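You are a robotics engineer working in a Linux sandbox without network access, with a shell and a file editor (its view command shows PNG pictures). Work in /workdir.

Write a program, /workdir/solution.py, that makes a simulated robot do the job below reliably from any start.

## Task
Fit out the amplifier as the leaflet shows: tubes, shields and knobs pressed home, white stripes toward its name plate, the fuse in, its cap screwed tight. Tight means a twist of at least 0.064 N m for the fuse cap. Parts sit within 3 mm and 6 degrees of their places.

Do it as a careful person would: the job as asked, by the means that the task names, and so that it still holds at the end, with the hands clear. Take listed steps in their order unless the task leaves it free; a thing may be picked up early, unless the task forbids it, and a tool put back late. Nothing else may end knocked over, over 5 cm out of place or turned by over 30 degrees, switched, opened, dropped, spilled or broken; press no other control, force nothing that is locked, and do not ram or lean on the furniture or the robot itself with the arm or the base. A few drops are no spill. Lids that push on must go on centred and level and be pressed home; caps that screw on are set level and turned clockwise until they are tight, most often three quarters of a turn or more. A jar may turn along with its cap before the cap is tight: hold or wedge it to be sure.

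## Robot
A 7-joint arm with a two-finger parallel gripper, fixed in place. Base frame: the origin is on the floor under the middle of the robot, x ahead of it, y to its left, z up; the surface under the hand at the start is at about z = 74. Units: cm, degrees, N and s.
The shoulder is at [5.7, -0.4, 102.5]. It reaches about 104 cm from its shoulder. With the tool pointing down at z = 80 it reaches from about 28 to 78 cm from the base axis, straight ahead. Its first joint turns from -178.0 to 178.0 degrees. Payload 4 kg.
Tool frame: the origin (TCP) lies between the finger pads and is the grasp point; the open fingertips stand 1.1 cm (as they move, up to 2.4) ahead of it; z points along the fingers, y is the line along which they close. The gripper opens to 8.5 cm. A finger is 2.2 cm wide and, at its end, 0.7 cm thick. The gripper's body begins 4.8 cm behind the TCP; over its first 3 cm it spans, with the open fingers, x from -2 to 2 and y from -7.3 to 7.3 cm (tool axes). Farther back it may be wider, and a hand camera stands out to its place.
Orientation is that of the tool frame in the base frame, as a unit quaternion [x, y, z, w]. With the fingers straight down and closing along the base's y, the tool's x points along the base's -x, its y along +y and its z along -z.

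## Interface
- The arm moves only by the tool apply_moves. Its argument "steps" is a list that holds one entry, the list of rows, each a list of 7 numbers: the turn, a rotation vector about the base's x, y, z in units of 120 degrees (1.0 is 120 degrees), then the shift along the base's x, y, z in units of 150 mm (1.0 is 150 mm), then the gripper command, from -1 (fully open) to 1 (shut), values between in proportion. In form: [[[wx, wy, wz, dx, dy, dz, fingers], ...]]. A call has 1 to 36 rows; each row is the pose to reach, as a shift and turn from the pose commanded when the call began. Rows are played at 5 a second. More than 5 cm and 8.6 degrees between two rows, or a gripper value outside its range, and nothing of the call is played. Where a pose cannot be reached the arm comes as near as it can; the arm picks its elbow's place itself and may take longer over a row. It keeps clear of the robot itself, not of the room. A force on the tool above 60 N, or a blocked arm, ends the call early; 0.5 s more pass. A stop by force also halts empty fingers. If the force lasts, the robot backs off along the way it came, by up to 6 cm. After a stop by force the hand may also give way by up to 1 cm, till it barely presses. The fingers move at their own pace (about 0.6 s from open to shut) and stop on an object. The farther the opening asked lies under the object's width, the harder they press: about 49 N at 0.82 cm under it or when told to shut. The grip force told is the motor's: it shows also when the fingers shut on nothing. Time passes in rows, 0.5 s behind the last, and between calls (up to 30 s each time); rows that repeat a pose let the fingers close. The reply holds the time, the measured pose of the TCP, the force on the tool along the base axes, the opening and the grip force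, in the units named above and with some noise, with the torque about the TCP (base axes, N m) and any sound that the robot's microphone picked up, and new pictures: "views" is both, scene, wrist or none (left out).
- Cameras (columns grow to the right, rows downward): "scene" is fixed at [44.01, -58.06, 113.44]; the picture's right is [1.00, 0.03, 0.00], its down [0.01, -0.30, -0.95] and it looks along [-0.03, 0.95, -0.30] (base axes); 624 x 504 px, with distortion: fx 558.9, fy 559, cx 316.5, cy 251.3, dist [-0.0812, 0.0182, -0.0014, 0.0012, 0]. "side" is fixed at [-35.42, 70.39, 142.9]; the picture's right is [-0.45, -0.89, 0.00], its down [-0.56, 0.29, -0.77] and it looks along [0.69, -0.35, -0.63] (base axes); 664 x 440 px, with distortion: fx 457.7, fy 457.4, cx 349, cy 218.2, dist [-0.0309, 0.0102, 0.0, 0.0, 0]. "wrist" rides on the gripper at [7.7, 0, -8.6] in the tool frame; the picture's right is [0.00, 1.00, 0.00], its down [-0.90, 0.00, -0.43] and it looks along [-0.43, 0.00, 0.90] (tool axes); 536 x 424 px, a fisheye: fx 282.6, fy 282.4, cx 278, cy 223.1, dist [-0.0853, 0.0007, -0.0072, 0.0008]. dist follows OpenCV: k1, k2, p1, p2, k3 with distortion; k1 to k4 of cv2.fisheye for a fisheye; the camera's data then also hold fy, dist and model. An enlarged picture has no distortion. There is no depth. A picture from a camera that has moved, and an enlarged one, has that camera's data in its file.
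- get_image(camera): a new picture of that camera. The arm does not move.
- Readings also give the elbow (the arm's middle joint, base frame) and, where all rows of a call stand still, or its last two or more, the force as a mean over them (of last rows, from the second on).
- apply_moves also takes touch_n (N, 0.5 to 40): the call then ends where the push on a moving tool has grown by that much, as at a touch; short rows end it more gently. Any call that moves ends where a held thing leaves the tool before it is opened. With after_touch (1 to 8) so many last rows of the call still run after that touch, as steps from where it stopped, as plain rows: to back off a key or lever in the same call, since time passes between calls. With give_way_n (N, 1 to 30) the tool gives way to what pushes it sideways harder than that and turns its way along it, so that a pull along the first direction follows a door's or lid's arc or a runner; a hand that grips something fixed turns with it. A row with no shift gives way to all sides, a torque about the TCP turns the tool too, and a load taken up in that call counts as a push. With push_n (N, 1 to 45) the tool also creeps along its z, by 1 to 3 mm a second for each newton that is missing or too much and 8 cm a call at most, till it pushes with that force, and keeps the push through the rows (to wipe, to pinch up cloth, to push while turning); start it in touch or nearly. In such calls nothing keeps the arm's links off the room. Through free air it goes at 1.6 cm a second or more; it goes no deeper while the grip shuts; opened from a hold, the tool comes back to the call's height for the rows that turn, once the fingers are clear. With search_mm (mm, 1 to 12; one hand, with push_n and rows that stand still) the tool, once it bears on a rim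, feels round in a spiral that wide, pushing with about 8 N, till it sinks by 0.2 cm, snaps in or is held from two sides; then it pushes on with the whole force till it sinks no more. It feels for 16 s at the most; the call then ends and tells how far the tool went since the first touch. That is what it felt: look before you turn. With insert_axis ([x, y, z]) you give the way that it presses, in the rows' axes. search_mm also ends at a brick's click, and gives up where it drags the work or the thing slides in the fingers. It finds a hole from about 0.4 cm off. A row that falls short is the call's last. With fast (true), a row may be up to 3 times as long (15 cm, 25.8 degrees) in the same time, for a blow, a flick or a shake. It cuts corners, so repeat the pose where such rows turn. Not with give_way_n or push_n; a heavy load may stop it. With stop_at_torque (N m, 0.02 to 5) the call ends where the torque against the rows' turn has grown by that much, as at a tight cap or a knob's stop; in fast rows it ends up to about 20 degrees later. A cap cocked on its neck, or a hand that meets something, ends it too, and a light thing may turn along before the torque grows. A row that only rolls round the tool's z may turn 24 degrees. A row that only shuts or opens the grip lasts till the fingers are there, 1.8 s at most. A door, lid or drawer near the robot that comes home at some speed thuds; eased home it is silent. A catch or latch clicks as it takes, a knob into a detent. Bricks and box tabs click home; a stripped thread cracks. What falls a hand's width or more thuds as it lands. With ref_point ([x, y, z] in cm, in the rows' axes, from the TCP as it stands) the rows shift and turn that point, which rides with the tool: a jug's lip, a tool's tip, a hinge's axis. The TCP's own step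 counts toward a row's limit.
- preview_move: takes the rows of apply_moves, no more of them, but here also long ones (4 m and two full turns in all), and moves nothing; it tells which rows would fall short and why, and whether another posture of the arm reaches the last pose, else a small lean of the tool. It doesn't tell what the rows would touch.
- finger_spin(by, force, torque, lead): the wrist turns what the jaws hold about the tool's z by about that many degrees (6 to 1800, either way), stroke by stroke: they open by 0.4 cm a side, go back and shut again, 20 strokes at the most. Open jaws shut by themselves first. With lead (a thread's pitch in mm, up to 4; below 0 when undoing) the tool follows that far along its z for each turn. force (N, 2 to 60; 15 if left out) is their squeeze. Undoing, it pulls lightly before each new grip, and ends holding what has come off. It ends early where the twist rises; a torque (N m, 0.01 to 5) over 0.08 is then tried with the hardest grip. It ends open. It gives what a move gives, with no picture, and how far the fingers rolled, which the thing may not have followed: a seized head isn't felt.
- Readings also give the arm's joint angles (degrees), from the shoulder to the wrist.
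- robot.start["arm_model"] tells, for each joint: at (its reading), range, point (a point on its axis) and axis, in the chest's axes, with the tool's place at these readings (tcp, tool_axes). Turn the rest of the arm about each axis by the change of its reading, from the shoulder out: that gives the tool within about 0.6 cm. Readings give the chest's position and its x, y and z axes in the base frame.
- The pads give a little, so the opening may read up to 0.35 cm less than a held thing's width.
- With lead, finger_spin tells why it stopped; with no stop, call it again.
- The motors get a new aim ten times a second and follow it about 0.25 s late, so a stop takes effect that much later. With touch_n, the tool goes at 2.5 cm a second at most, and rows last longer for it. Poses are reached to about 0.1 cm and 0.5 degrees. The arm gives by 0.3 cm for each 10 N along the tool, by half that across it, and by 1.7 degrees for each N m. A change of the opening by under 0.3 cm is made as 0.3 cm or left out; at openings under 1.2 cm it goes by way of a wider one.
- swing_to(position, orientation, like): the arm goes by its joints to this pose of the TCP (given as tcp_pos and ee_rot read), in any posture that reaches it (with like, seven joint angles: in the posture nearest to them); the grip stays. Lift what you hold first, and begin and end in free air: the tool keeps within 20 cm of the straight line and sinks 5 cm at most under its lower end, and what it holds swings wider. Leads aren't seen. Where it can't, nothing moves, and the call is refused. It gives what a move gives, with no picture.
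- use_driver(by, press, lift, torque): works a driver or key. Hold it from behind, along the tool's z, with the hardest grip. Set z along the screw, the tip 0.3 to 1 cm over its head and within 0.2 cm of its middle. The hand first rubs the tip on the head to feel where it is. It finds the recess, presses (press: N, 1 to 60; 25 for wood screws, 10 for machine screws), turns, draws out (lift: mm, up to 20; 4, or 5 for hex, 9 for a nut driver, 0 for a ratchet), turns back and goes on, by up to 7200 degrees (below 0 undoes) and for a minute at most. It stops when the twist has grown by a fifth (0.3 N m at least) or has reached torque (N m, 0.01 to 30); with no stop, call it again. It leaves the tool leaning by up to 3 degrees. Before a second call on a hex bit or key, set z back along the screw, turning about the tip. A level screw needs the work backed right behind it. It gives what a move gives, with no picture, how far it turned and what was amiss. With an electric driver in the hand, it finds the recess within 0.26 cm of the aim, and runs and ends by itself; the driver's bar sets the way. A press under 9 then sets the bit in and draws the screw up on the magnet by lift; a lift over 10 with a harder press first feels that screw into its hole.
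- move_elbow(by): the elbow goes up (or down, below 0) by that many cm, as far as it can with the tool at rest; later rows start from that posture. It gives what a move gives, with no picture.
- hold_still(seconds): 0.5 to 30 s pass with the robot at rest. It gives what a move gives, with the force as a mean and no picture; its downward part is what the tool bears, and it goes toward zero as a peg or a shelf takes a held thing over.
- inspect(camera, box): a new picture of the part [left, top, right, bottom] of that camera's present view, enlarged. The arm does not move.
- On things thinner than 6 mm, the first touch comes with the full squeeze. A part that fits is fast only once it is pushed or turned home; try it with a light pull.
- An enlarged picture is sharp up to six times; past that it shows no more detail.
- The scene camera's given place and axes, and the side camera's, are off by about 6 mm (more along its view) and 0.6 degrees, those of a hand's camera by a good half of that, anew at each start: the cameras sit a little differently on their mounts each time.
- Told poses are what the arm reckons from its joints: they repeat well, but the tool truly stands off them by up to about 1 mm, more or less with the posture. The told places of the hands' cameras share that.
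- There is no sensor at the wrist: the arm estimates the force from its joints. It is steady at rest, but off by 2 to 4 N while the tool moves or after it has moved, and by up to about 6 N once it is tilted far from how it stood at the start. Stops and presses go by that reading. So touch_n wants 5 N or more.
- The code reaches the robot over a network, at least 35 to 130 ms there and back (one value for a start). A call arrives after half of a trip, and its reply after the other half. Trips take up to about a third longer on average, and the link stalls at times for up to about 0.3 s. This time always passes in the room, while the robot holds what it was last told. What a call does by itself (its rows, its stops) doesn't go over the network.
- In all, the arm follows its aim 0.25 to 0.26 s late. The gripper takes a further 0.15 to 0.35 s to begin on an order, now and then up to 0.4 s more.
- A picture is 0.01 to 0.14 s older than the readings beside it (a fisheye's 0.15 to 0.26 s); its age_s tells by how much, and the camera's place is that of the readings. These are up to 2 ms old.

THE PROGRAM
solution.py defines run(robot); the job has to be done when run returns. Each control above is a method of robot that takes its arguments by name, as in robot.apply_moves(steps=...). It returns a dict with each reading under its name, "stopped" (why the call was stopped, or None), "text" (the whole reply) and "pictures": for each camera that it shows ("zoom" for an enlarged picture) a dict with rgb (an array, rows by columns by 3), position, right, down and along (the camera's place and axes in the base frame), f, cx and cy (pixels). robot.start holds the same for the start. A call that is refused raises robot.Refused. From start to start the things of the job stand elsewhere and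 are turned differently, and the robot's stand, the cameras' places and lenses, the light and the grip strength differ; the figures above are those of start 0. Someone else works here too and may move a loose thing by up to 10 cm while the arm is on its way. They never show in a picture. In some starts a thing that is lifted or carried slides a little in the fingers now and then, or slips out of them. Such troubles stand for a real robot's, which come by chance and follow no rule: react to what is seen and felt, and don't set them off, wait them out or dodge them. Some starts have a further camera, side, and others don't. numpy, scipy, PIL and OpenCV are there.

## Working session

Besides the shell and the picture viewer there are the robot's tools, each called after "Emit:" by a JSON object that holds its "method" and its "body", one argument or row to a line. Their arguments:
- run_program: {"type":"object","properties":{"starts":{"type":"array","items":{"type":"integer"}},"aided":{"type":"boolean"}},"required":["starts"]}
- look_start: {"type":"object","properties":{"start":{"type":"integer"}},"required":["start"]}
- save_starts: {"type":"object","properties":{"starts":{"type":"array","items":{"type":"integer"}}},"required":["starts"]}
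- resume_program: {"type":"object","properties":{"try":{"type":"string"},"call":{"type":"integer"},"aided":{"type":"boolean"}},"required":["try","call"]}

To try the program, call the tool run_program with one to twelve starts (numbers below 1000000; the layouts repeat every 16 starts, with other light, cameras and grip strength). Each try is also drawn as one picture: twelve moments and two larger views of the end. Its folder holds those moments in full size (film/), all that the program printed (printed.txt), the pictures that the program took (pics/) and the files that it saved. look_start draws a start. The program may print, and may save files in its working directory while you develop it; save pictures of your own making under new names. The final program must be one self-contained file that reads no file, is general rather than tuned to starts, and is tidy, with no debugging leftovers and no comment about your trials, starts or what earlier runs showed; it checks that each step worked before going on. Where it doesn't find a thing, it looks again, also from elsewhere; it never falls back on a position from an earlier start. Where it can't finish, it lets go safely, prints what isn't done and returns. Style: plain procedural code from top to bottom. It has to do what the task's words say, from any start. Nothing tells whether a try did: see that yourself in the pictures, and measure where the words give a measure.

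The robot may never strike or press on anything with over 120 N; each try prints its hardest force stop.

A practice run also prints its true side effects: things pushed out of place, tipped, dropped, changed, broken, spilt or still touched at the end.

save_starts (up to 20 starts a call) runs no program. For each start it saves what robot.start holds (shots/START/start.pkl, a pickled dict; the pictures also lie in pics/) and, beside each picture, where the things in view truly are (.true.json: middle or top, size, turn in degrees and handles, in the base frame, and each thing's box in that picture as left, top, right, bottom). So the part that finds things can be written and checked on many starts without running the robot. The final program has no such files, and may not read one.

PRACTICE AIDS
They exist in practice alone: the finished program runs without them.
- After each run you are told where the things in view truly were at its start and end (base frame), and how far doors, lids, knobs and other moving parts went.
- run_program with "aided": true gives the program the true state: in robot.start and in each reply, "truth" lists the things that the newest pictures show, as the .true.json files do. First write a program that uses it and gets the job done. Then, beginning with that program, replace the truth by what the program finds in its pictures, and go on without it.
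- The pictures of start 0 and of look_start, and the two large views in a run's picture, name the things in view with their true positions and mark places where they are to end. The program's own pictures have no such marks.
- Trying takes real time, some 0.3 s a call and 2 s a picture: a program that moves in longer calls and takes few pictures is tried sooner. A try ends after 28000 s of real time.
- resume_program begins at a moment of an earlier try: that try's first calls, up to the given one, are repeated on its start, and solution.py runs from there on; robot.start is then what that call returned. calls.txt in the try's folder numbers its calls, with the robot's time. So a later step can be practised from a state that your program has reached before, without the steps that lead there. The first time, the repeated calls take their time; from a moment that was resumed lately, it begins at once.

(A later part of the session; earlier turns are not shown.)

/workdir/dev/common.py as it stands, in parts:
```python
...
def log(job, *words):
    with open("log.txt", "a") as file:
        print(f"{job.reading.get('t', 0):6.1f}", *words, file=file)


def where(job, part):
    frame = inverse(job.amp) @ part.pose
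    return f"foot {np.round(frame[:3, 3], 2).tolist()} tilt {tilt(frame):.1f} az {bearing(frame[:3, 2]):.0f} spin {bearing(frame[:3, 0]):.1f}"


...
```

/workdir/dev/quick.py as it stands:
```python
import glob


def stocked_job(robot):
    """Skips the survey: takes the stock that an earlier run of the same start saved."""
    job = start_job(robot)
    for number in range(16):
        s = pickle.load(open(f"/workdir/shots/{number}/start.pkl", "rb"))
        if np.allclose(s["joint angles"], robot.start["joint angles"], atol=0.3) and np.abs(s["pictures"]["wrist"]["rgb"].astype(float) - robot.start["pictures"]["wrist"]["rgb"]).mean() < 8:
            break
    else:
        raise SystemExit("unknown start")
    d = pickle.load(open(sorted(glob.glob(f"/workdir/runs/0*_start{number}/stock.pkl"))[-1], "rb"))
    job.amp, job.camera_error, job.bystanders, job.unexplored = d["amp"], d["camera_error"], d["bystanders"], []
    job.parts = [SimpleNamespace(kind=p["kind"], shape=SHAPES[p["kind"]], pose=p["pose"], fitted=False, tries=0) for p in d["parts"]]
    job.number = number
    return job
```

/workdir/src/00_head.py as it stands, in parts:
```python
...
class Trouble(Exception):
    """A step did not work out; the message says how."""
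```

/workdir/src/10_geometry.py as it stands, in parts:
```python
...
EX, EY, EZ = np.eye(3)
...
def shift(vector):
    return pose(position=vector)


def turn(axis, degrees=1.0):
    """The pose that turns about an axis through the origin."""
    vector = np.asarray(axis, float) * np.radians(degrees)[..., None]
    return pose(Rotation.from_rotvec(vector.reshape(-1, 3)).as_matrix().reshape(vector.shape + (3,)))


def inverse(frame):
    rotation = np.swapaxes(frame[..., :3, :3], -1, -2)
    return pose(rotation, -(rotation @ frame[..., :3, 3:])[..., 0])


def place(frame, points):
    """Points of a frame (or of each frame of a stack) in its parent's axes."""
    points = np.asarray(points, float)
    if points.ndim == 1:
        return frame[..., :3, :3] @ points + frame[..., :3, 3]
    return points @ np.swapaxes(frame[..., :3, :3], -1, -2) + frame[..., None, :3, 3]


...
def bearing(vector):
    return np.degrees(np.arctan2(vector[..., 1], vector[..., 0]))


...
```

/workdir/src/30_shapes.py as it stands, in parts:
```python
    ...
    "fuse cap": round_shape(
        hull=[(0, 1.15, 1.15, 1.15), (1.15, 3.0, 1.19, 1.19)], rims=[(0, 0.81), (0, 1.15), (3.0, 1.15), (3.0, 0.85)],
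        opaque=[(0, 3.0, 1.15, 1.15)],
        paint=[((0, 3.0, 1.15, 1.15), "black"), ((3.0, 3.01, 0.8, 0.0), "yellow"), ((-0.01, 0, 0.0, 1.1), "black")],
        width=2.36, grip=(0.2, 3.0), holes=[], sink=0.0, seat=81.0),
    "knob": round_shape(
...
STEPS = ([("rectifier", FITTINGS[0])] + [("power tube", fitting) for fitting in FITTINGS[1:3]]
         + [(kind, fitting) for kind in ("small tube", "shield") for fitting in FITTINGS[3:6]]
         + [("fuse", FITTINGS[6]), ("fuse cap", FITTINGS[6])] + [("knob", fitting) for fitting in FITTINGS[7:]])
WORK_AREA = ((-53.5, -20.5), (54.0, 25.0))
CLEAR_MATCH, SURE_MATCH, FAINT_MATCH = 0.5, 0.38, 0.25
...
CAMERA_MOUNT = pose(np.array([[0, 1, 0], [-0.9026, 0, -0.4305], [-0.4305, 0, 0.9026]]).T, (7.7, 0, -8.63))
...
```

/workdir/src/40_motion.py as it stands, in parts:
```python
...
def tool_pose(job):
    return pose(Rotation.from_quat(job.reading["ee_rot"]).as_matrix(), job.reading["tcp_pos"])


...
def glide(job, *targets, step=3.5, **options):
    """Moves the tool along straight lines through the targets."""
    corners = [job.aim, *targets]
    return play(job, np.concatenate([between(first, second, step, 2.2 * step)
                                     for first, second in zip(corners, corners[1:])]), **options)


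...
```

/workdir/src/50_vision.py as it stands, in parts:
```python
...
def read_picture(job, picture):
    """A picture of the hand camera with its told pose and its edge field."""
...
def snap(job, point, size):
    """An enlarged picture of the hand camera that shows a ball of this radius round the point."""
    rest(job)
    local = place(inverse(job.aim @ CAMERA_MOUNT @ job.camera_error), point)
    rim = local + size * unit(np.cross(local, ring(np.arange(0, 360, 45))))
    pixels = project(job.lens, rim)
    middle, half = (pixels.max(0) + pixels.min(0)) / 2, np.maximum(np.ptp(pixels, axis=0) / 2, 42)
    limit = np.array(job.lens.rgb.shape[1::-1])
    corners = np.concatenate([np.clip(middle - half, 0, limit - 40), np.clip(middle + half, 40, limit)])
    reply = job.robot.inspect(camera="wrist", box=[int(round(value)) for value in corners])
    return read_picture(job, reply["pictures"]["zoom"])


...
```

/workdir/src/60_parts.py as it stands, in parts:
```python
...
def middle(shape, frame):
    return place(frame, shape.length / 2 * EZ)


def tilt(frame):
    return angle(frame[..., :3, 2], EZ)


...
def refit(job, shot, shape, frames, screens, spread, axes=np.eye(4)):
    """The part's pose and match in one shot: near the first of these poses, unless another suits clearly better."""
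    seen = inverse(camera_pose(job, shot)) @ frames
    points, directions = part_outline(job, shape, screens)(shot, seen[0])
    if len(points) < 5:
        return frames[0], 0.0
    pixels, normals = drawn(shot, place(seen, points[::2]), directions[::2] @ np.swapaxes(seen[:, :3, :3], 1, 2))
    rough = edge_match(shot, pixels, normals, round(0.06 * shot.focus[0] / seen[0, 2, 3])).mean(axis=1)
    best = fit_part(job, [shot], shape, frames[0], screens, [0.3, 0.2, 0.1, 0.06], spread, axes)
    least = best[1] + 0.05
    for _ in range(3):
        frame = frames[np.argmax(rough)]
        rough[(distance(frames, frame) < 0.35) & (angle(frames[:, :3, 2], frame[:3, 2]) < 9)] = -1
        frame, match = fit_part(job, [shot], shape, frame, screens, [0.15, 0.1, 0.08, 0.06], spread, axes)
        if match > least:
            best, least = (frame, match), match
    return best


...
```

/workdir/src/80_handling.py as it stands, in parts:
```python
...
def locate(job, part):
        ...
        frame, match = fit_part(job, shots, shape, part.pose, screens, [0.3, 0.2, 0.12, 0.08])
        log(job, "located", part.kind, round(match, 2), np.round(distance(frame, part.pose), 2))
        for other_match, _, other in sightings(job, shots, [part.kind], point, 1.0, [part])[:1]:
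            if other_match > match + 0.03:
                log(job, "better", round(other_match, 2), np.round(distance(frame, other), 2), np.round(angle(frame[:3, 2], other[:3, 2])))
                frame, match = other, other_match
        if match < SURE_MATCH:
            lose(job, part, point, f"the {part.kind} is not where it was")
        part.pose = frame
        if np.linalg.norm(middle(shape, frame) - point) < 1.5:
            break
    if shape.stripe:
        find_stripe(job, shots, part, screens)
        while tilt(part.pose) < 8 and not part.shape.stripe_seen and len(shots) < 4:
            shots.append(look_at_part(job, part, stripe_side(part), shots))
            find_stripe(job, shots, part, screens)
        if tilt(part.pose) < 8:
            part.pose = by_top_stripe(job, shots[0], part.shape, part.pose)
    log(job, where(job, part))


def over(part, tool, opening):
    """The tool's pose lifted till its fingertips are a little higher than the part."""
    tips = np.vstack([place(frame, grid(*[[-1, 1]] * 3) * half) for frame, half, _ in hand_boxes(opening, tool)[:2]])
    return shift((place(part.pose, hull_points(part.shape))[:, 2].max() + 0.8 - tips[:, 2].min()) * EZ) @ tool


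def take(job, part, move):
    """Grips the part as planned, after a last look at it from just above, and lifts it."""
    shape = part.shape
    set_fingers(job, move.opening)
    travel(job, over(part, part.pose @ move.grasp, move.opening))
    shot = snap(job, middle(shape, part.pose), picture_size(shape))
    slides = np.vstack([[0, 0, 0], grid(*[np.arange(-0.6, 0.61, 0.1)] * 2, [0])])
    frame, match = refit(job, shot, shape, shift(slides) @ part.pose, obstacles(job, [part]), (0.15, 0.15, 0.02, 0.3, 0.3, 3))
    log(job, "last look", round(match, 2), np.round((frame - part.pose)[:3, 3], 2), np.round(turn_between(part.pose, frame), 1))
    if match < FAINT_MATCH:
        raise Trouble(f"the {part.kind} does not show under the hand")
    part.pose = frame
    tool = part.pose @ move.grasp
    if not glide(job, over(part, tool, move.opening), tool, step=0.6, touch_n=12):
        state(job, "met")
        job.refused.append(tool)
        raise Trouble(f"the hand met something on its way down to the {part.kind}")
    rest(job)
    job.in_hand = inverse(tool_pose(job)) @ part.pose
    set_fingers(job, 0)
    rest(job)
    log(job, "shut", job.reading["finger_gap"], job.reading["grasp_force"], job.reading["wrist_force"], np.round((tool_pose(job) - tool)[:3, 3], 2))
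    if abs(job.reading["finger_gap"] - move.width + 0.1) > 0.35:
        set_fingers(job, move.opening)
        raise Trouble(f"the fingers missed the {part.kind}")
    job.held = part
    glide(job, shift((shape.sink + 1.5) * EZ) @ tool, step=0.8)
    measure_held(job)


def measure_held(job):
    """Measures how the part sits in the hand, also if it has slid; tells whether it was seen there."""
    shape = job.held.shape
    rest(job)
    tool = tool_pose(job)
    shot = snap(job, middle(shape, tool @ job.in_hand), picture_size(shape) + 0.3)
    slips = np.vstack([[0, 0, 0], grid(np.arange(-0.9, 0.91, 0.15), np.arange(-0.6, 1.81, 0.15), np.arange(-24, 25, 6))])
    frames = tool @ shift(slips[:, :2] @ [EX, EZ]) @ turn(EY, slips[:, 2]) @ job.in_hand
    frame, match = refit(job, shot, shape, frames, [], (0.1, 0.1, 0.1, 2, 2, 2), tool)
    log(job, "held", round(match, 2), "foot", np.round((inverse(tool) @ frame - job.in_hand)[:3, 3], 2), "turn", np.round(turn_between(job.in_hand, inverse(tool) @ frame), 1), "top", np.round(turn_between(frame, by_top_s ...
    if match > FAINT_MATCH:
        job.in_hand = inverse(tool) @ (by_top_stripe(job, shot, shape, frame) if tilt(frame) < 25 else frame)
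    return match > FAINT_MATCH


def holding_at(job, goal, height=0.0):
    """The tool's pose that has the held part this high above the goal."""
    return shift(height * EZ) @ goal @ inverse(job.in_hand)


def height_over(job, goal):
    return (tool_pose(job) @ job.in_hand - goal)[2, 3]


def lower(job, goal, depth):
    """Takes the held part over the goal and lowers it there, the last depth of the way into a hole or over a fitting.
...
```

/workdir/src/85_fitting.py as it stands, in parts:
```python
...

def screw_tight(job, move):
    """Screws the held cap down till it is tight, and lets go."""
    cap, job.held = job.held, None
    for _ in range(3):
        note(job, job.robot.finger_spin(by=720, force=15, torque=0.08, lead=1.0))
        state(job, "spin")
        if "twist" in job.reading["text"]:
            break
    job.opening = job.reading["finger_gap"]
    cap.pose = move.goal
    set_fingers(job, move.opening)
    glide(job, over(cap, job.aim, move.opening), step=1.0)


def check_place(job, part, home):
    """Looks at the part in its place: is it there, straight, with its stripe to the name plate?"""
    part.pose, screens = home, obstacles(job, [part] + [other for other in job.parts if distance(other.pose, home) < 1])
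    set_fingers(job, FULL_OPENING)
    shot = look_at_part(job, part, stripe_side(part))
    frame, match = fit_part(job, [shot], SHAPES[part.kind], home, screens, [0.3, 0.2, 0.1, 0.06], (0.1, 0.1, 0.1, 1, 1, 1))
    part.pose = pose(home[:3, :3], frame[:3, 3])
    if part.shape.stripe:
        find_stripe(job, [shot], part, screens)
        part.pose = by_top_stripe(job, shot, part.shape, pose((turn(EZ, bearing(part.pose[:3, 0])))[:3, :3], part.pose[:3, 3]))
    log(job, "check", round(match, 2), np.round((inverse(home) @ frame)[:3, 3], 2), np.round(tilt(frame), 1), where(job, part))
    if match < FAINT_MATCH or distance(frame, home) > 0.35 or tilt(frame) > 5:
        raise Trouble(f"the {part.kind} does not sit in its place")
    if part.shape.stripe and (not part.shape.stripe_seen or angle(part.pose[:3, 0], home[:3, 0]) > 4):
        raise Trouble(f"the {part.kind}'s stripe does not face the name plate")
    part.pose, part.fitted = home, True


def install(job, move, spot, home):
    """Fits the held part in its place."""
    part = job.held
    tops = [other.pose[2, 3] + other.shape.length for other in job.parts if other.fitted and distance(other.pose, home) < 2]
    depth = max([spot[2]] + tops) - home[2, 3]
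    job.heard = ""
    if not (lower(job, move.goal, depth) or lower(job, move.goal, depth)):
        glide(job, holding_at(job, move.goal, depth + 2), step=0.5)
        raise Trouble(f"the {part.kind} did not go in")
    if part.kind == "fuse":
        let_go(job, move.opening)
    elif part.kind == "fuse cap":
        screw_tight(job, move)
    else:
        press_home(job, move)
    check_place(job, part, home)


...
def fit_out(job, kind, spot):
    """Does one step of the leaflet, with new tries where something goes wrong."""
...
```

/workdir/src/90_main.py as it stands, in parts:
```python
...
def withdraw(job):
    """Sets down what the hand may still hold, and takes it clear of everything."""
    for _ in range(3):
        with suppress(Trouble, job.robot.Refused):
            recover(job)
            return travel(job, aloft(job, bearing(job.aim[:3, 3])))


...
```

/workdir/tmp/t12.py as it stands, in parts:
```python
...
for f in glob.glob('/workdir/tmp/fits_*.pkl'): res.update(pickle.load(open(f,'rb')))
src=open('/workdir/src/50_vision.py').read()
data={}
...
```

View /workdir/tmp/a.png

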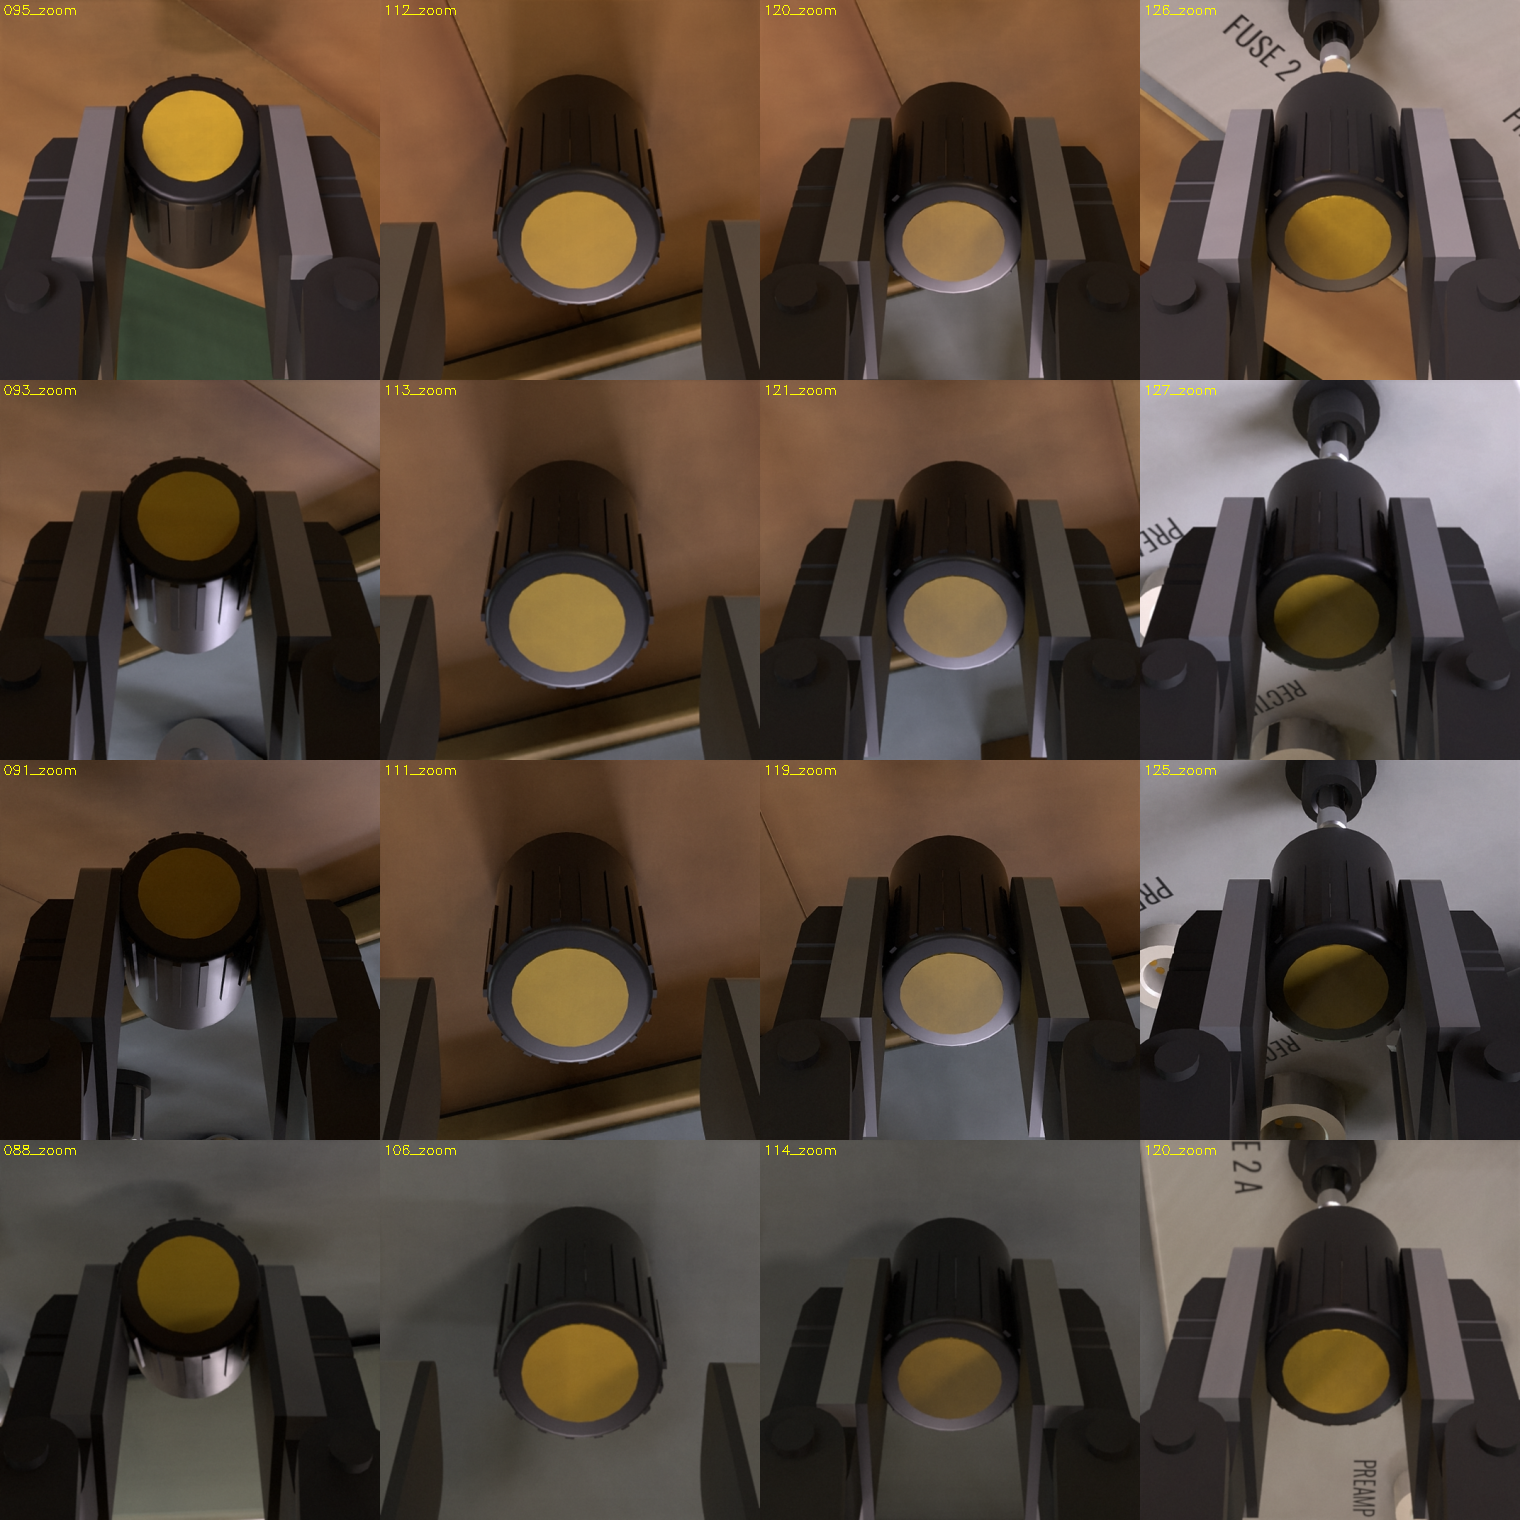

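```bash
cd /workdir
python3 - <<'EOF'
def sub(path, old, new, count=1):
    s = open(path).read()
    assert old in s, (path, old)
    open(path, 'w').write(s.replace(old, new, count))
sub('src/30_shapes.py', 'rims=[(0, 0.81), (0, 1.15), (3.0, 1.15), (3.0, 0.85)]', 'rims=[(0, 0.81), (0, 1.15), (2.96, 1.14), (3.0, 0.825)]')
sub('src/30_shapes.py', 'opaque=[(0, 3.0, 1.15, 1.15)],\n        paint', 'opaque=[(0, 2.96, 1.15, 1.15)],\n        paint')
sub('src/30_shapes.py', 'holes=[], sink=0.0, seat=81.0)', 'holes=[], sink=0.0, seat=80.8)')
sub('src/60_parts.py', '''    least = best[1] + 0.05
    for _ in range(3):''', '''    least = best[1] + 0.2
    for _ in range(3 if best[1] < 0.4 else 0):''')
sub('src/80_handling.py', '''    job.in_hand = inverse(tool_pose(job)) @ part.pose
''', '''    job.in_hand = shift(place(inverse(tool_pose(job)), tool[:3, 3]) * [1, 0, 1]) @ inverse(move.grasp)
''')
sub('src/80_handling.py', '''    frame, match = refit(job, shot, shape, frames, [], (0.1, 0.1, 0.1, 2, 2, 2), tool)
''', '''    sight = middle(shape, job.in_hand) - CAMERA_MOUNT[:3, 3]
    axes = tool @ turn(EY, np.degrees(np.arctan2(sight[0], sight[2])))
    frame, match = refit(job, shot, shape, frames, [], (0.1, 0.03, 0.01, 1, 2, 1), axes)
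    record(job, shot, frame)
''')
sub('src/80_handling.py', '''    part.pose = frame
    tool = part.pose @ move.grasp''', '''    part.pose = frame
    record(job, shot, frame, part)
    tool = part.pose @ move.grasp''')
sub('src/80_handling.py', '''    log(job, where(job, part))
''', '''    log(job, where(job, part))
    record(job, shots, part.pose, part)
''')
sub('src/50_vision.py', '''    return read_picture(job, reply["pictures"]["zoom"])
''', '''    watch(job, reply)
    return read_picture(job, reply["pictures"]["zoom"])
''')
s = open('src/85_fitting.py').read()
a, b = s.index('def screw_tight'), s.index('def check_place')
s = s[:a] + '''def screw_tight(job, move):
    """Screws the held cap down till it stays tight, and lets go."""
    cap, job.held = job.held, None
    cap.pose, tight = move.goal, 0
    for _ in range(6):
        if tight < 2:
            note(job, job.robot.finger_spin(by=1200, force=15, torque=CAP_TORQUE, lead=CAP_PITCH))
            log(job, "spin", job.reading["fingers rolled"], job.reading["strokes"], job.reading["stopped"], np.round(height_over(job, move.goal), 2), job.heard)
            tight = tight + 1 if "torque" in (job.reading["stopped"] or "") else 0
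    job.opening = job.reading["finger_gap"]
    glide(job, over(cap, job.aim, job.opening), step=1.0)
    if tight < 2:
        raise Trouble("the fuse cap did not get tight")


''' + s[b:]
s = s.replace('''    if not (lower(job, move.goal, depth) or lower(job, move.goal, depth)):
        glide(job, holding_at(job, move.goal, depth + 2), step=0.5)''', '''    start = shift(CAP_TRAVEL * EZ * (part.kind == "fuse cap")) @ move.goal
    depth = max([spot[2]] + tops) - start[2, 3]
    if not (lower(job, start, depth) or lower(job, start, depth)):
        glide(job, holding_at(job, start, depth + 2), step=0.5)''').replace('''    depth = max([spot[2]] + tops) - home[2, 3]
''', '')
open('src/85_fitting.py', 'w').write(s)
sub('src/30_shapes.py', 'WORK_AREA =', 'CAP_TRAVEL, CAP_PITCH, CAP_TORQUE = 0.45, 1.5, 0.12  # cm of thread, mm a turn, N m\nWORK_AREA =')
EOF
cat >> dev/common.py <<'EOF'
TRUE_NAMES = {"rectifier": "rectifier tube", "power tube": "black power tube", "small tube": "small glass tube", "shield": "tube shield",
              "fuse": "glass fuse", "fuse cap": "fuse cap", "knob": "control knob"}
RECORDS, TRUTH = [], {}


def watch(job, reply):
    TRUTH["now"] = reply.get("truth")
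    TRUTH["n"] = TRUTH.get("n", 0) + 1


def record(job, shots, frame, part=None):
    part = part or job.held
    c = middle(part.shape, frame)
    true = min([t for t in TRUTH.get("now") or [] if t["name"] == TRUE_NAMES[part.kind]], key=lambda t: np.linalg.norm(t["centre"] - c), default=None)
    if true:
        log(job, "      truth: off", np.round(c - true["centre"], 2), "tilt", round(tilt(frame)), true["tilt"], "yaw", round(bearing(frame[:3, 0])), true["yaw"])
    RECORDS.append(dict(n=TRUTH.get("n"), count=len(shots) if isinstance(shots, list) else 1, kind=part.kind, frame=frame, held=job.held is not None, in_hand=job.in_hand,
                        tool=tool_pose(job), true=true, t=job.reading["t"], gap=job.reading["finger_gap"], seen=part.shape.stripe_seen, camera_error=job.camera_error, amp=job.amp))
    pickle.dump(RECORDS, open("records.pkl", "wb"))


EOF
cat > dev/exp4.py <<'EOF'
def note(job, reading, aim=None, plain=note):
    result = plain(job, reading, aim)
    if getattr(job, "film", False):
        reply = job.robot.get_image(camera="scene")
        log(job, "tcp", reading["tcp_pos"], reading["wrist_force"], reading["finger_gap"], job.heard, [(t["centre"], t["yaw"], t["tilt"]) for t in reply["truth"] if "shield" in t["name"] or "board" in t["name"]])
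    return result


def screw_tight(job, move, plain=screw_tight):
    cap = job.held
    plain(job, move)
    glide(job, holding_at(job, move.goal), step=0.5)
    for torque in (0.12, 0.16, 0.2, 0.26, 0.35, 0.5):
        note(job, job.robot.finger_spin(by=150, force=15, torque=torque, lead=CAP_PITCH))
        snap(job, middle(cap.shape, move.goal), 3)
        log(job, "more", torque, job.reading["fingers rolled"], job.reading["strokes"], job.reading["stopped"], job.heard, [(t["centre"], t["yaw"]) for t in TRUTH["now"] if "cap" in t["name"]])
        if job.heard:
            break
    job.opening = job.reading["finger_gap"]
    glide(job, over(cap, job.aim, job.opening), step=1.0)


def run(robot):
    job = stocked_job(robot)
    job.film = job.number in (1, 2)
    if job.film:
        for _ in range(2):
            note(job, robot.hold_still(seconds=10))
    for index in (9,) if job.film else (9, 10):
        kind, (_, spot) = STEPS[index]
        fit_out(job, kind, spot)
    withdraw(job)
EOF
./build.sh dev/common.py dev/quick.py dev/exp4.py
```

```text
(no output)
```

Emit:
{"method": "run_program", "body": {
  "starts": [2,1,3,4],
  "aided": true
}}

```text
start 2: the program ran to its end; ended at 78 s after 56 calls; force stops 0; side effects: amp shield0 on the floor; picture: runs/017_start2/film.png
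truly, at the start (base frame, cm): glass fuse middle [47.0, 15.2, 76.8], turned -45.0 degrees; rectifier tube middle [2.5, 74.9, 75.6], turned -61.0 degrees; black power tube middle [-11.8, 66.3, 75.6], turned -30.0 degrees; black power tube middle [13.1, 70.4, 80.6], turned -45.0 degrees; small glass tube middle [7.4, 54.8, 78.7], turned -45.0 degrees; tube shield middle [42.0, 10.9, 76.6], turned 163.0 degrees; small glass tube middle [12.7, 60.1, 78.7], turned -45.0 degrees; tube shield middle [47.4, 25.5, 78.4], turned -45.0 degrees; small glass tube middle [18.0, 65.4, 78.7], turned -45.0 degrees; tube shield middle [53.2, 33.6, 76.6], turned -110.0 degrees; control knob middle [37.5, 16.1, 76.1], turned -93.0 degrees; control knob middle [56.3, 23.4, 76.1], turned -51.0 degrees; fuse cap middle [43.3, 21.2, 76.3], turned -135.0 degrees; amplifier chassis middle [30.0, 42.8, 81.2], turned -45.0 degrees; amplifier board middle [30.0, 42.8, 75.3], turned -45.0 degrees
truly, at the end (base frame, cm): glass fuse middle [17.6, 48.1, 81.8], turned 79.0 degrees; rectifier tube middle [2.5, 74.9, 75.6], turned -61.0 degrees; black power tube middle [-11.8, 66.3, 75.6], turned -30.0 degrees; black power tube middle [13.1, 70.4, 80.6], turned -45.0 degrees; small glass tube middle [7.4, 54.8, 78.7], turned -45.0 degrees; tube shield middle [23.3, 19.5, 1.4], turned -143.0 degrees; small glass tube middle [12.7, 60.1, 78.7], turned -45.0 degrees; tube shield middle [47.4, 25.5, 78.4], turned -45.0 degrees; small glass tube middle [18.0, 65.4, 78.7], turned -45.0 degrees; tube shield middle [53.0, 33.7, 76.6], turned 160.0 degrees; control knob middle [37.5, 16.1, 76.1], turned -93.0 degrees; control knob middle [56.3, 23.4, 76.1], turned -51.0 degrees; fuse cap middle [43.1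, 21.3, 76.4], turned 154.0 degrees; amplifier chassis middle [30.0, 42.8, 81.2], turned -45.0 degrees; amplifier board middle [30.0, 42.8, 75.3], turned -45.0 degrees

start 1: the program ran to its end; ended at 76 s after 56 calls; force stops 0; side effects: none; picture: runs/017_start1/film.png
truly, at the start (base frame, cm): glass fuse middle [47.0, 15.2, 76.8], turned -45.0 degrees; rectifier tube middle [0.6, 77.2, 75.6], turned -42.0 degrees; black power tube middle [2.5, 59.8, 80.6], turned -45.0 degrees; black power tube middle [13.1, 70.4, 80.6], turned -45.0 degrees; small glass tube middle [7.4, 54.8, 78.7], turned -45.0 degrees; tube shield middle [43.3, 23.0, 76.6], turned -180.0 degrees; small glass tube middle [12.7, 60.1, 78.7], turned -45.0 degrees; tube shield middle [51.3, 25.1, 76.6], turned 104.0 degrees; small glass tube middle [18.0, 65.4, 78.7], turned -45.0 degrees; tube shield middle [50.8, 44.5, 75.4], turned 140.0 degrees; control knob middle [42.6, 14.7, 76.1], turned 41.0 degrees; control knob middle [57.3, 31.1, 76.1], turned 139.0 degrees; fuse cap middle [46.7, 6.7, 75.7], turned -43.0 degrees; amplifier chassis middle [30.0, 42.8, 81.2], turned -45.0 degrees; amplifier board middle [30.0, 42.8, 75.3], turned -45.0 degrees
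truly, at the end (base frame, cm): glass fuse middle [17.7, 48.0, 81.8], turned 120.0 degrees; rectifier tube middle [0.6, 77.2, 75.6], turned -42.0 degrees; black power tube middle [2.5, 59.8, 80.6], turned -45.0 degrees; black power tube middle [13.1, 70.4, 80.6], turned -45.0 degrees; small glass tube middle [7.4, 54.8, 78.7], turned -45.0 degrees; tube shield middle [43.1, 23.8, 76.6], turned 109.0 degrees; small glass tube middle [12.7, 60.1, 78.7], turned -45.0 degrees; tube shield middle [51.6, 25.1, 76.6], turned 20.0 degrees; small glass tube middle [18.0, 65.4, 78.7], turned -45.0 degrees; tube shield middle [50.8, 44.5, 75.4], turned 140.0 degrees; control knob middle [42.6, 14.7, 76.1], turned 41.0 degrees; control knob middle [57.3, 31.1, 76.1], turned 139.0 degrees; fuse cap middle [46.7, 6.7, 75.7], turned -44.0 degrees; amplifier chassis middle [30.0, 42.8, 81.2], turned -45.0 degrees; amplifier board middle [30.0, 42.8, 75.3], turned -45.0 degrees

start 3: the program crashed; ended at 319 s after 113 calls; force stops 0; side effects: none; picture: runs/017_start3/film.png
truly, at the start (base frame, cm): glass fuse middle [47.0, 15.2, 76.8], turned -45.0 degrees; rectifier tube middle [4.5, 75.1, 75.6], turned -114.0 degrees; black power tube middle [6.5, 48.5, 76.8], turned -120.0 degrees; black power tube middle [13.1, 70.4, 80.6], turned -45.0 degrees; small glass tube middle [7.4, 54.8, 78.7], turned -45.0 degrees; tube shield middle [26.0, 28.6, 76.6], turned 30.0 degrees; small glass tube middle [12.7, 60.1, 78.7], turned -45.0 degrees; tube shield middle [44.4, 10.4, 76.6], turned 136.0 degrees; small glass tube middle [18.0, 65.4, 78.7], turned -45.0 degrees; tube shield middle [54.5, 34.7, 76.6], turned 40.0 degrees; control knob middle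 [37.5, 15.6, 76.1], turned -65.0 degrees; control knob middle [59.9, 37.6, 74.9], turned -120.0 degrees; fuse cap middle [30.5, 23.2, 76.3], turned -37.0 degrees; amplifier chassis middle [30.0, 42.8, 81.2], turned -45.0 degrees; amplifier board middle [30.0, 42.8, 75.3], turned -45.0 degrees
truly, at the end (base frame, cm): glass fuse middle [17.7, 48.1, 81.8], turned -15.0 degrees; rectifier tube middle [4.5, 75.1, 75.6], turned -114.0 degrees; black power tube middle [6.5, 48.5, 76.8], turned -120.0 degrees; black power tube middle [13.1, 70.4, 80.6], turned -45.0 degrees; small glass tube middle [7.4, 54.8, 78.7], turned -45.0 degrees; tube shield middle [26.0, 28.6, 76.6], turned 30.0 degrees; small glass tube middle [12.7, 60.1, 78.7], turned -45.0 degrees; tube shield middle [44.4, 10.4, 76.6], turned 136.0 degrees; small glass tube middle [18.0, 65.4, 78.7], turned -45.0 degrees; tube shield middle [54.5, 34.7, 76.6], turned 40.0 degrees; control knob middle [37.5, 15.6, 76.1], turned -65.0 degrees; control knob middle [59.9, 37.6, 74.9], turned -120.0 degrees; fuse cap middle [17.7, 48.1, 82.3], turned 83.0 degrees; amplifier board middle [30.0, 42.8, 75.3], turned -45.0 degrees; amplifier chassis middle [30.0, 42.8, 81.2], turned -45.0 degrees; amplifier leaflet middle [46.4, 66.7, 87.3], turned -52.0 degrees
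Traceback (most recent call last):
  File "solution.py", line 1901, in run
    fit_out(job, kind, spot)
    ~~~~~~~^^^^^^^^^^^^^^^^^
  File "solution.py", line 1737, in fit_out
    advance(job, part, spot, troubled)
    ~~~~~~~^^^^^^^^^^^^^^^^^^^^^^^^^^^
  File "solution.py", line 1719, in advance
    install(job, move, spot, home)
    ~~~~~~~^^^^^^^^^^^^^^^^^^^^^^^
  File "solution.py", line 1690, in install
    screw_tight(job, move)
    ~~~~~~~~~~~^^^^^^^^^^^
  File "solution.py", line 1886, in screw_tight
    log(job, "more", torque, job.reading["fingers rolled"], job.reading["strokes"], job.reading["stopped"], job.heard, [(t["centre"], t["yaw"]) for t in TRUTH["now"] if "cap" in t["name"]])
                             ~~~~~~~~~~~^^^^^^^^^^^^^^^^^^
KeyError: 'fingers rolled'

start 4: the program crashed; ended at 283 s after 87 calls; force stops 0; side effects: none; picture: runs/017_start4/film.png
truly, at the start (base frame, cm): glass fuse middle [47.0, 15.2, 76.8], turned -45.0 degrees; rectifier tube middle [4.5, 76.5, 75.6], turned 121.0 degrees; black power tube middle [-9.5, 69.2, 75.6], turned 138.0 degrees; black power tube middle [13.1, 70.4, 80.6], turned -45.0 degrees; small glass tube middle [7.4, 54.8, 78.7], turned -45.0 degrees; tube shield middle [45.7, 22.7, 76.6], turned -44.0 degrees; small glass tube middle [12.7, 60.1, 78.7], turned -45.0 degrees; tube shield middle [36.8, 16.6, 76.6], turned 14.0 degrees; small glass tube middle [18.0, 65.4, 78.7], turned -45.0 degrees; tube shield middle [42.4, 58.0, 75.4], turned -108.0 degrees; control knob middle [28.8, 20.8, 75.1], turned 112.0 degrees; control knob middle [47.4, 47.5, 74.9], turned -157.0 degrees; fuse cap middle [53.4, 23.1, 76.3], turned 9.0 degrees; amplifier chassis middle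 [30.1, 42.8, 81.2], turned -45.0 degrees; amplifier board middle [30.1, 42.8, 75.3], turned -45.0 degrees
truly, at the end (base frame, cm): rectifier tube middle [4.5, 76.5, 75.6], turned 121.0 degrees; black power tube middle [-9.5, 69.2, 75.6], turned 138.0 degrees; black power tube middle [13.1, 70.3, 80.6], turned -45.0 degrees; small glass tube middle [7.4, 54.8, 78.7], turned -45.0 degrees; tube shield middle [46.0, 22.7, 76.6], turned -2.0 degrees; small glass tube middle [12.7, 60.1, 78.7], turned -45.0 degrees; tube shield middle [37.2, 16.6, 76.6], turned -3.0 degrees; small glass tube middle [18.0, 65.4, 78.7], turned -45.0 degrees; tube shield middle [42.4, 58.0, 75.4], turned -108.0 degrees; control knob middle [28.8, 20.8, 75.1], turned 112.0 degrees; control knob middle [47.4, 47.5, 74.9], turned -157.0 degrees; fuse cap middle [17.7, 48.1, 82.3], turned 6.0 degrees; amplifier board middle [30.0, 42.8, 75.3], turned -45.0 degrees; amplifier chassis middle [30.0, 42.8, 81.2], turned -45.0 degrees; amplifier leaflet middle [54.2, 64.5, 87.3], turned -38.0 degrees
Traceback (most recent call last):
  File "solution.py", line 1901, in run
    fit_out(job, kind, spot)
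    ~~~~~~~^^^^^^^^^^^^^^^^^
  File "solution.py", line 1737, in fit_out
    advance(job, part, spot, troubled)
    ~~~~~~~^^^^^^^^^^^^^^^^^^^^^^^^^^^
  File "solution.py", line 1719, in advance
    install(job, move, spot, home)
    ~~~~~~~^^^^^^^^^^^^^^^^^^^^^^^
  File "solution.py", line 1690, in install
    screw_tight(job, move)
    ~~~~~~~~~~~^^^^^^^^^^^
  File "solution.py", line 1886, in screw_tight
    log(job, "more", torque, job.reading["fingers rolled"], job.reading["strokes"], job.reading["stopped"], job.heard, [(t["centre"], t["yaw"]) for t in TRUTH["now"] if "cap" in t["name"]])
                             ~~~~~~~~~~~^^^^^^^^^^^^^^^^^^
KeyError: 'fingers rolled'
```

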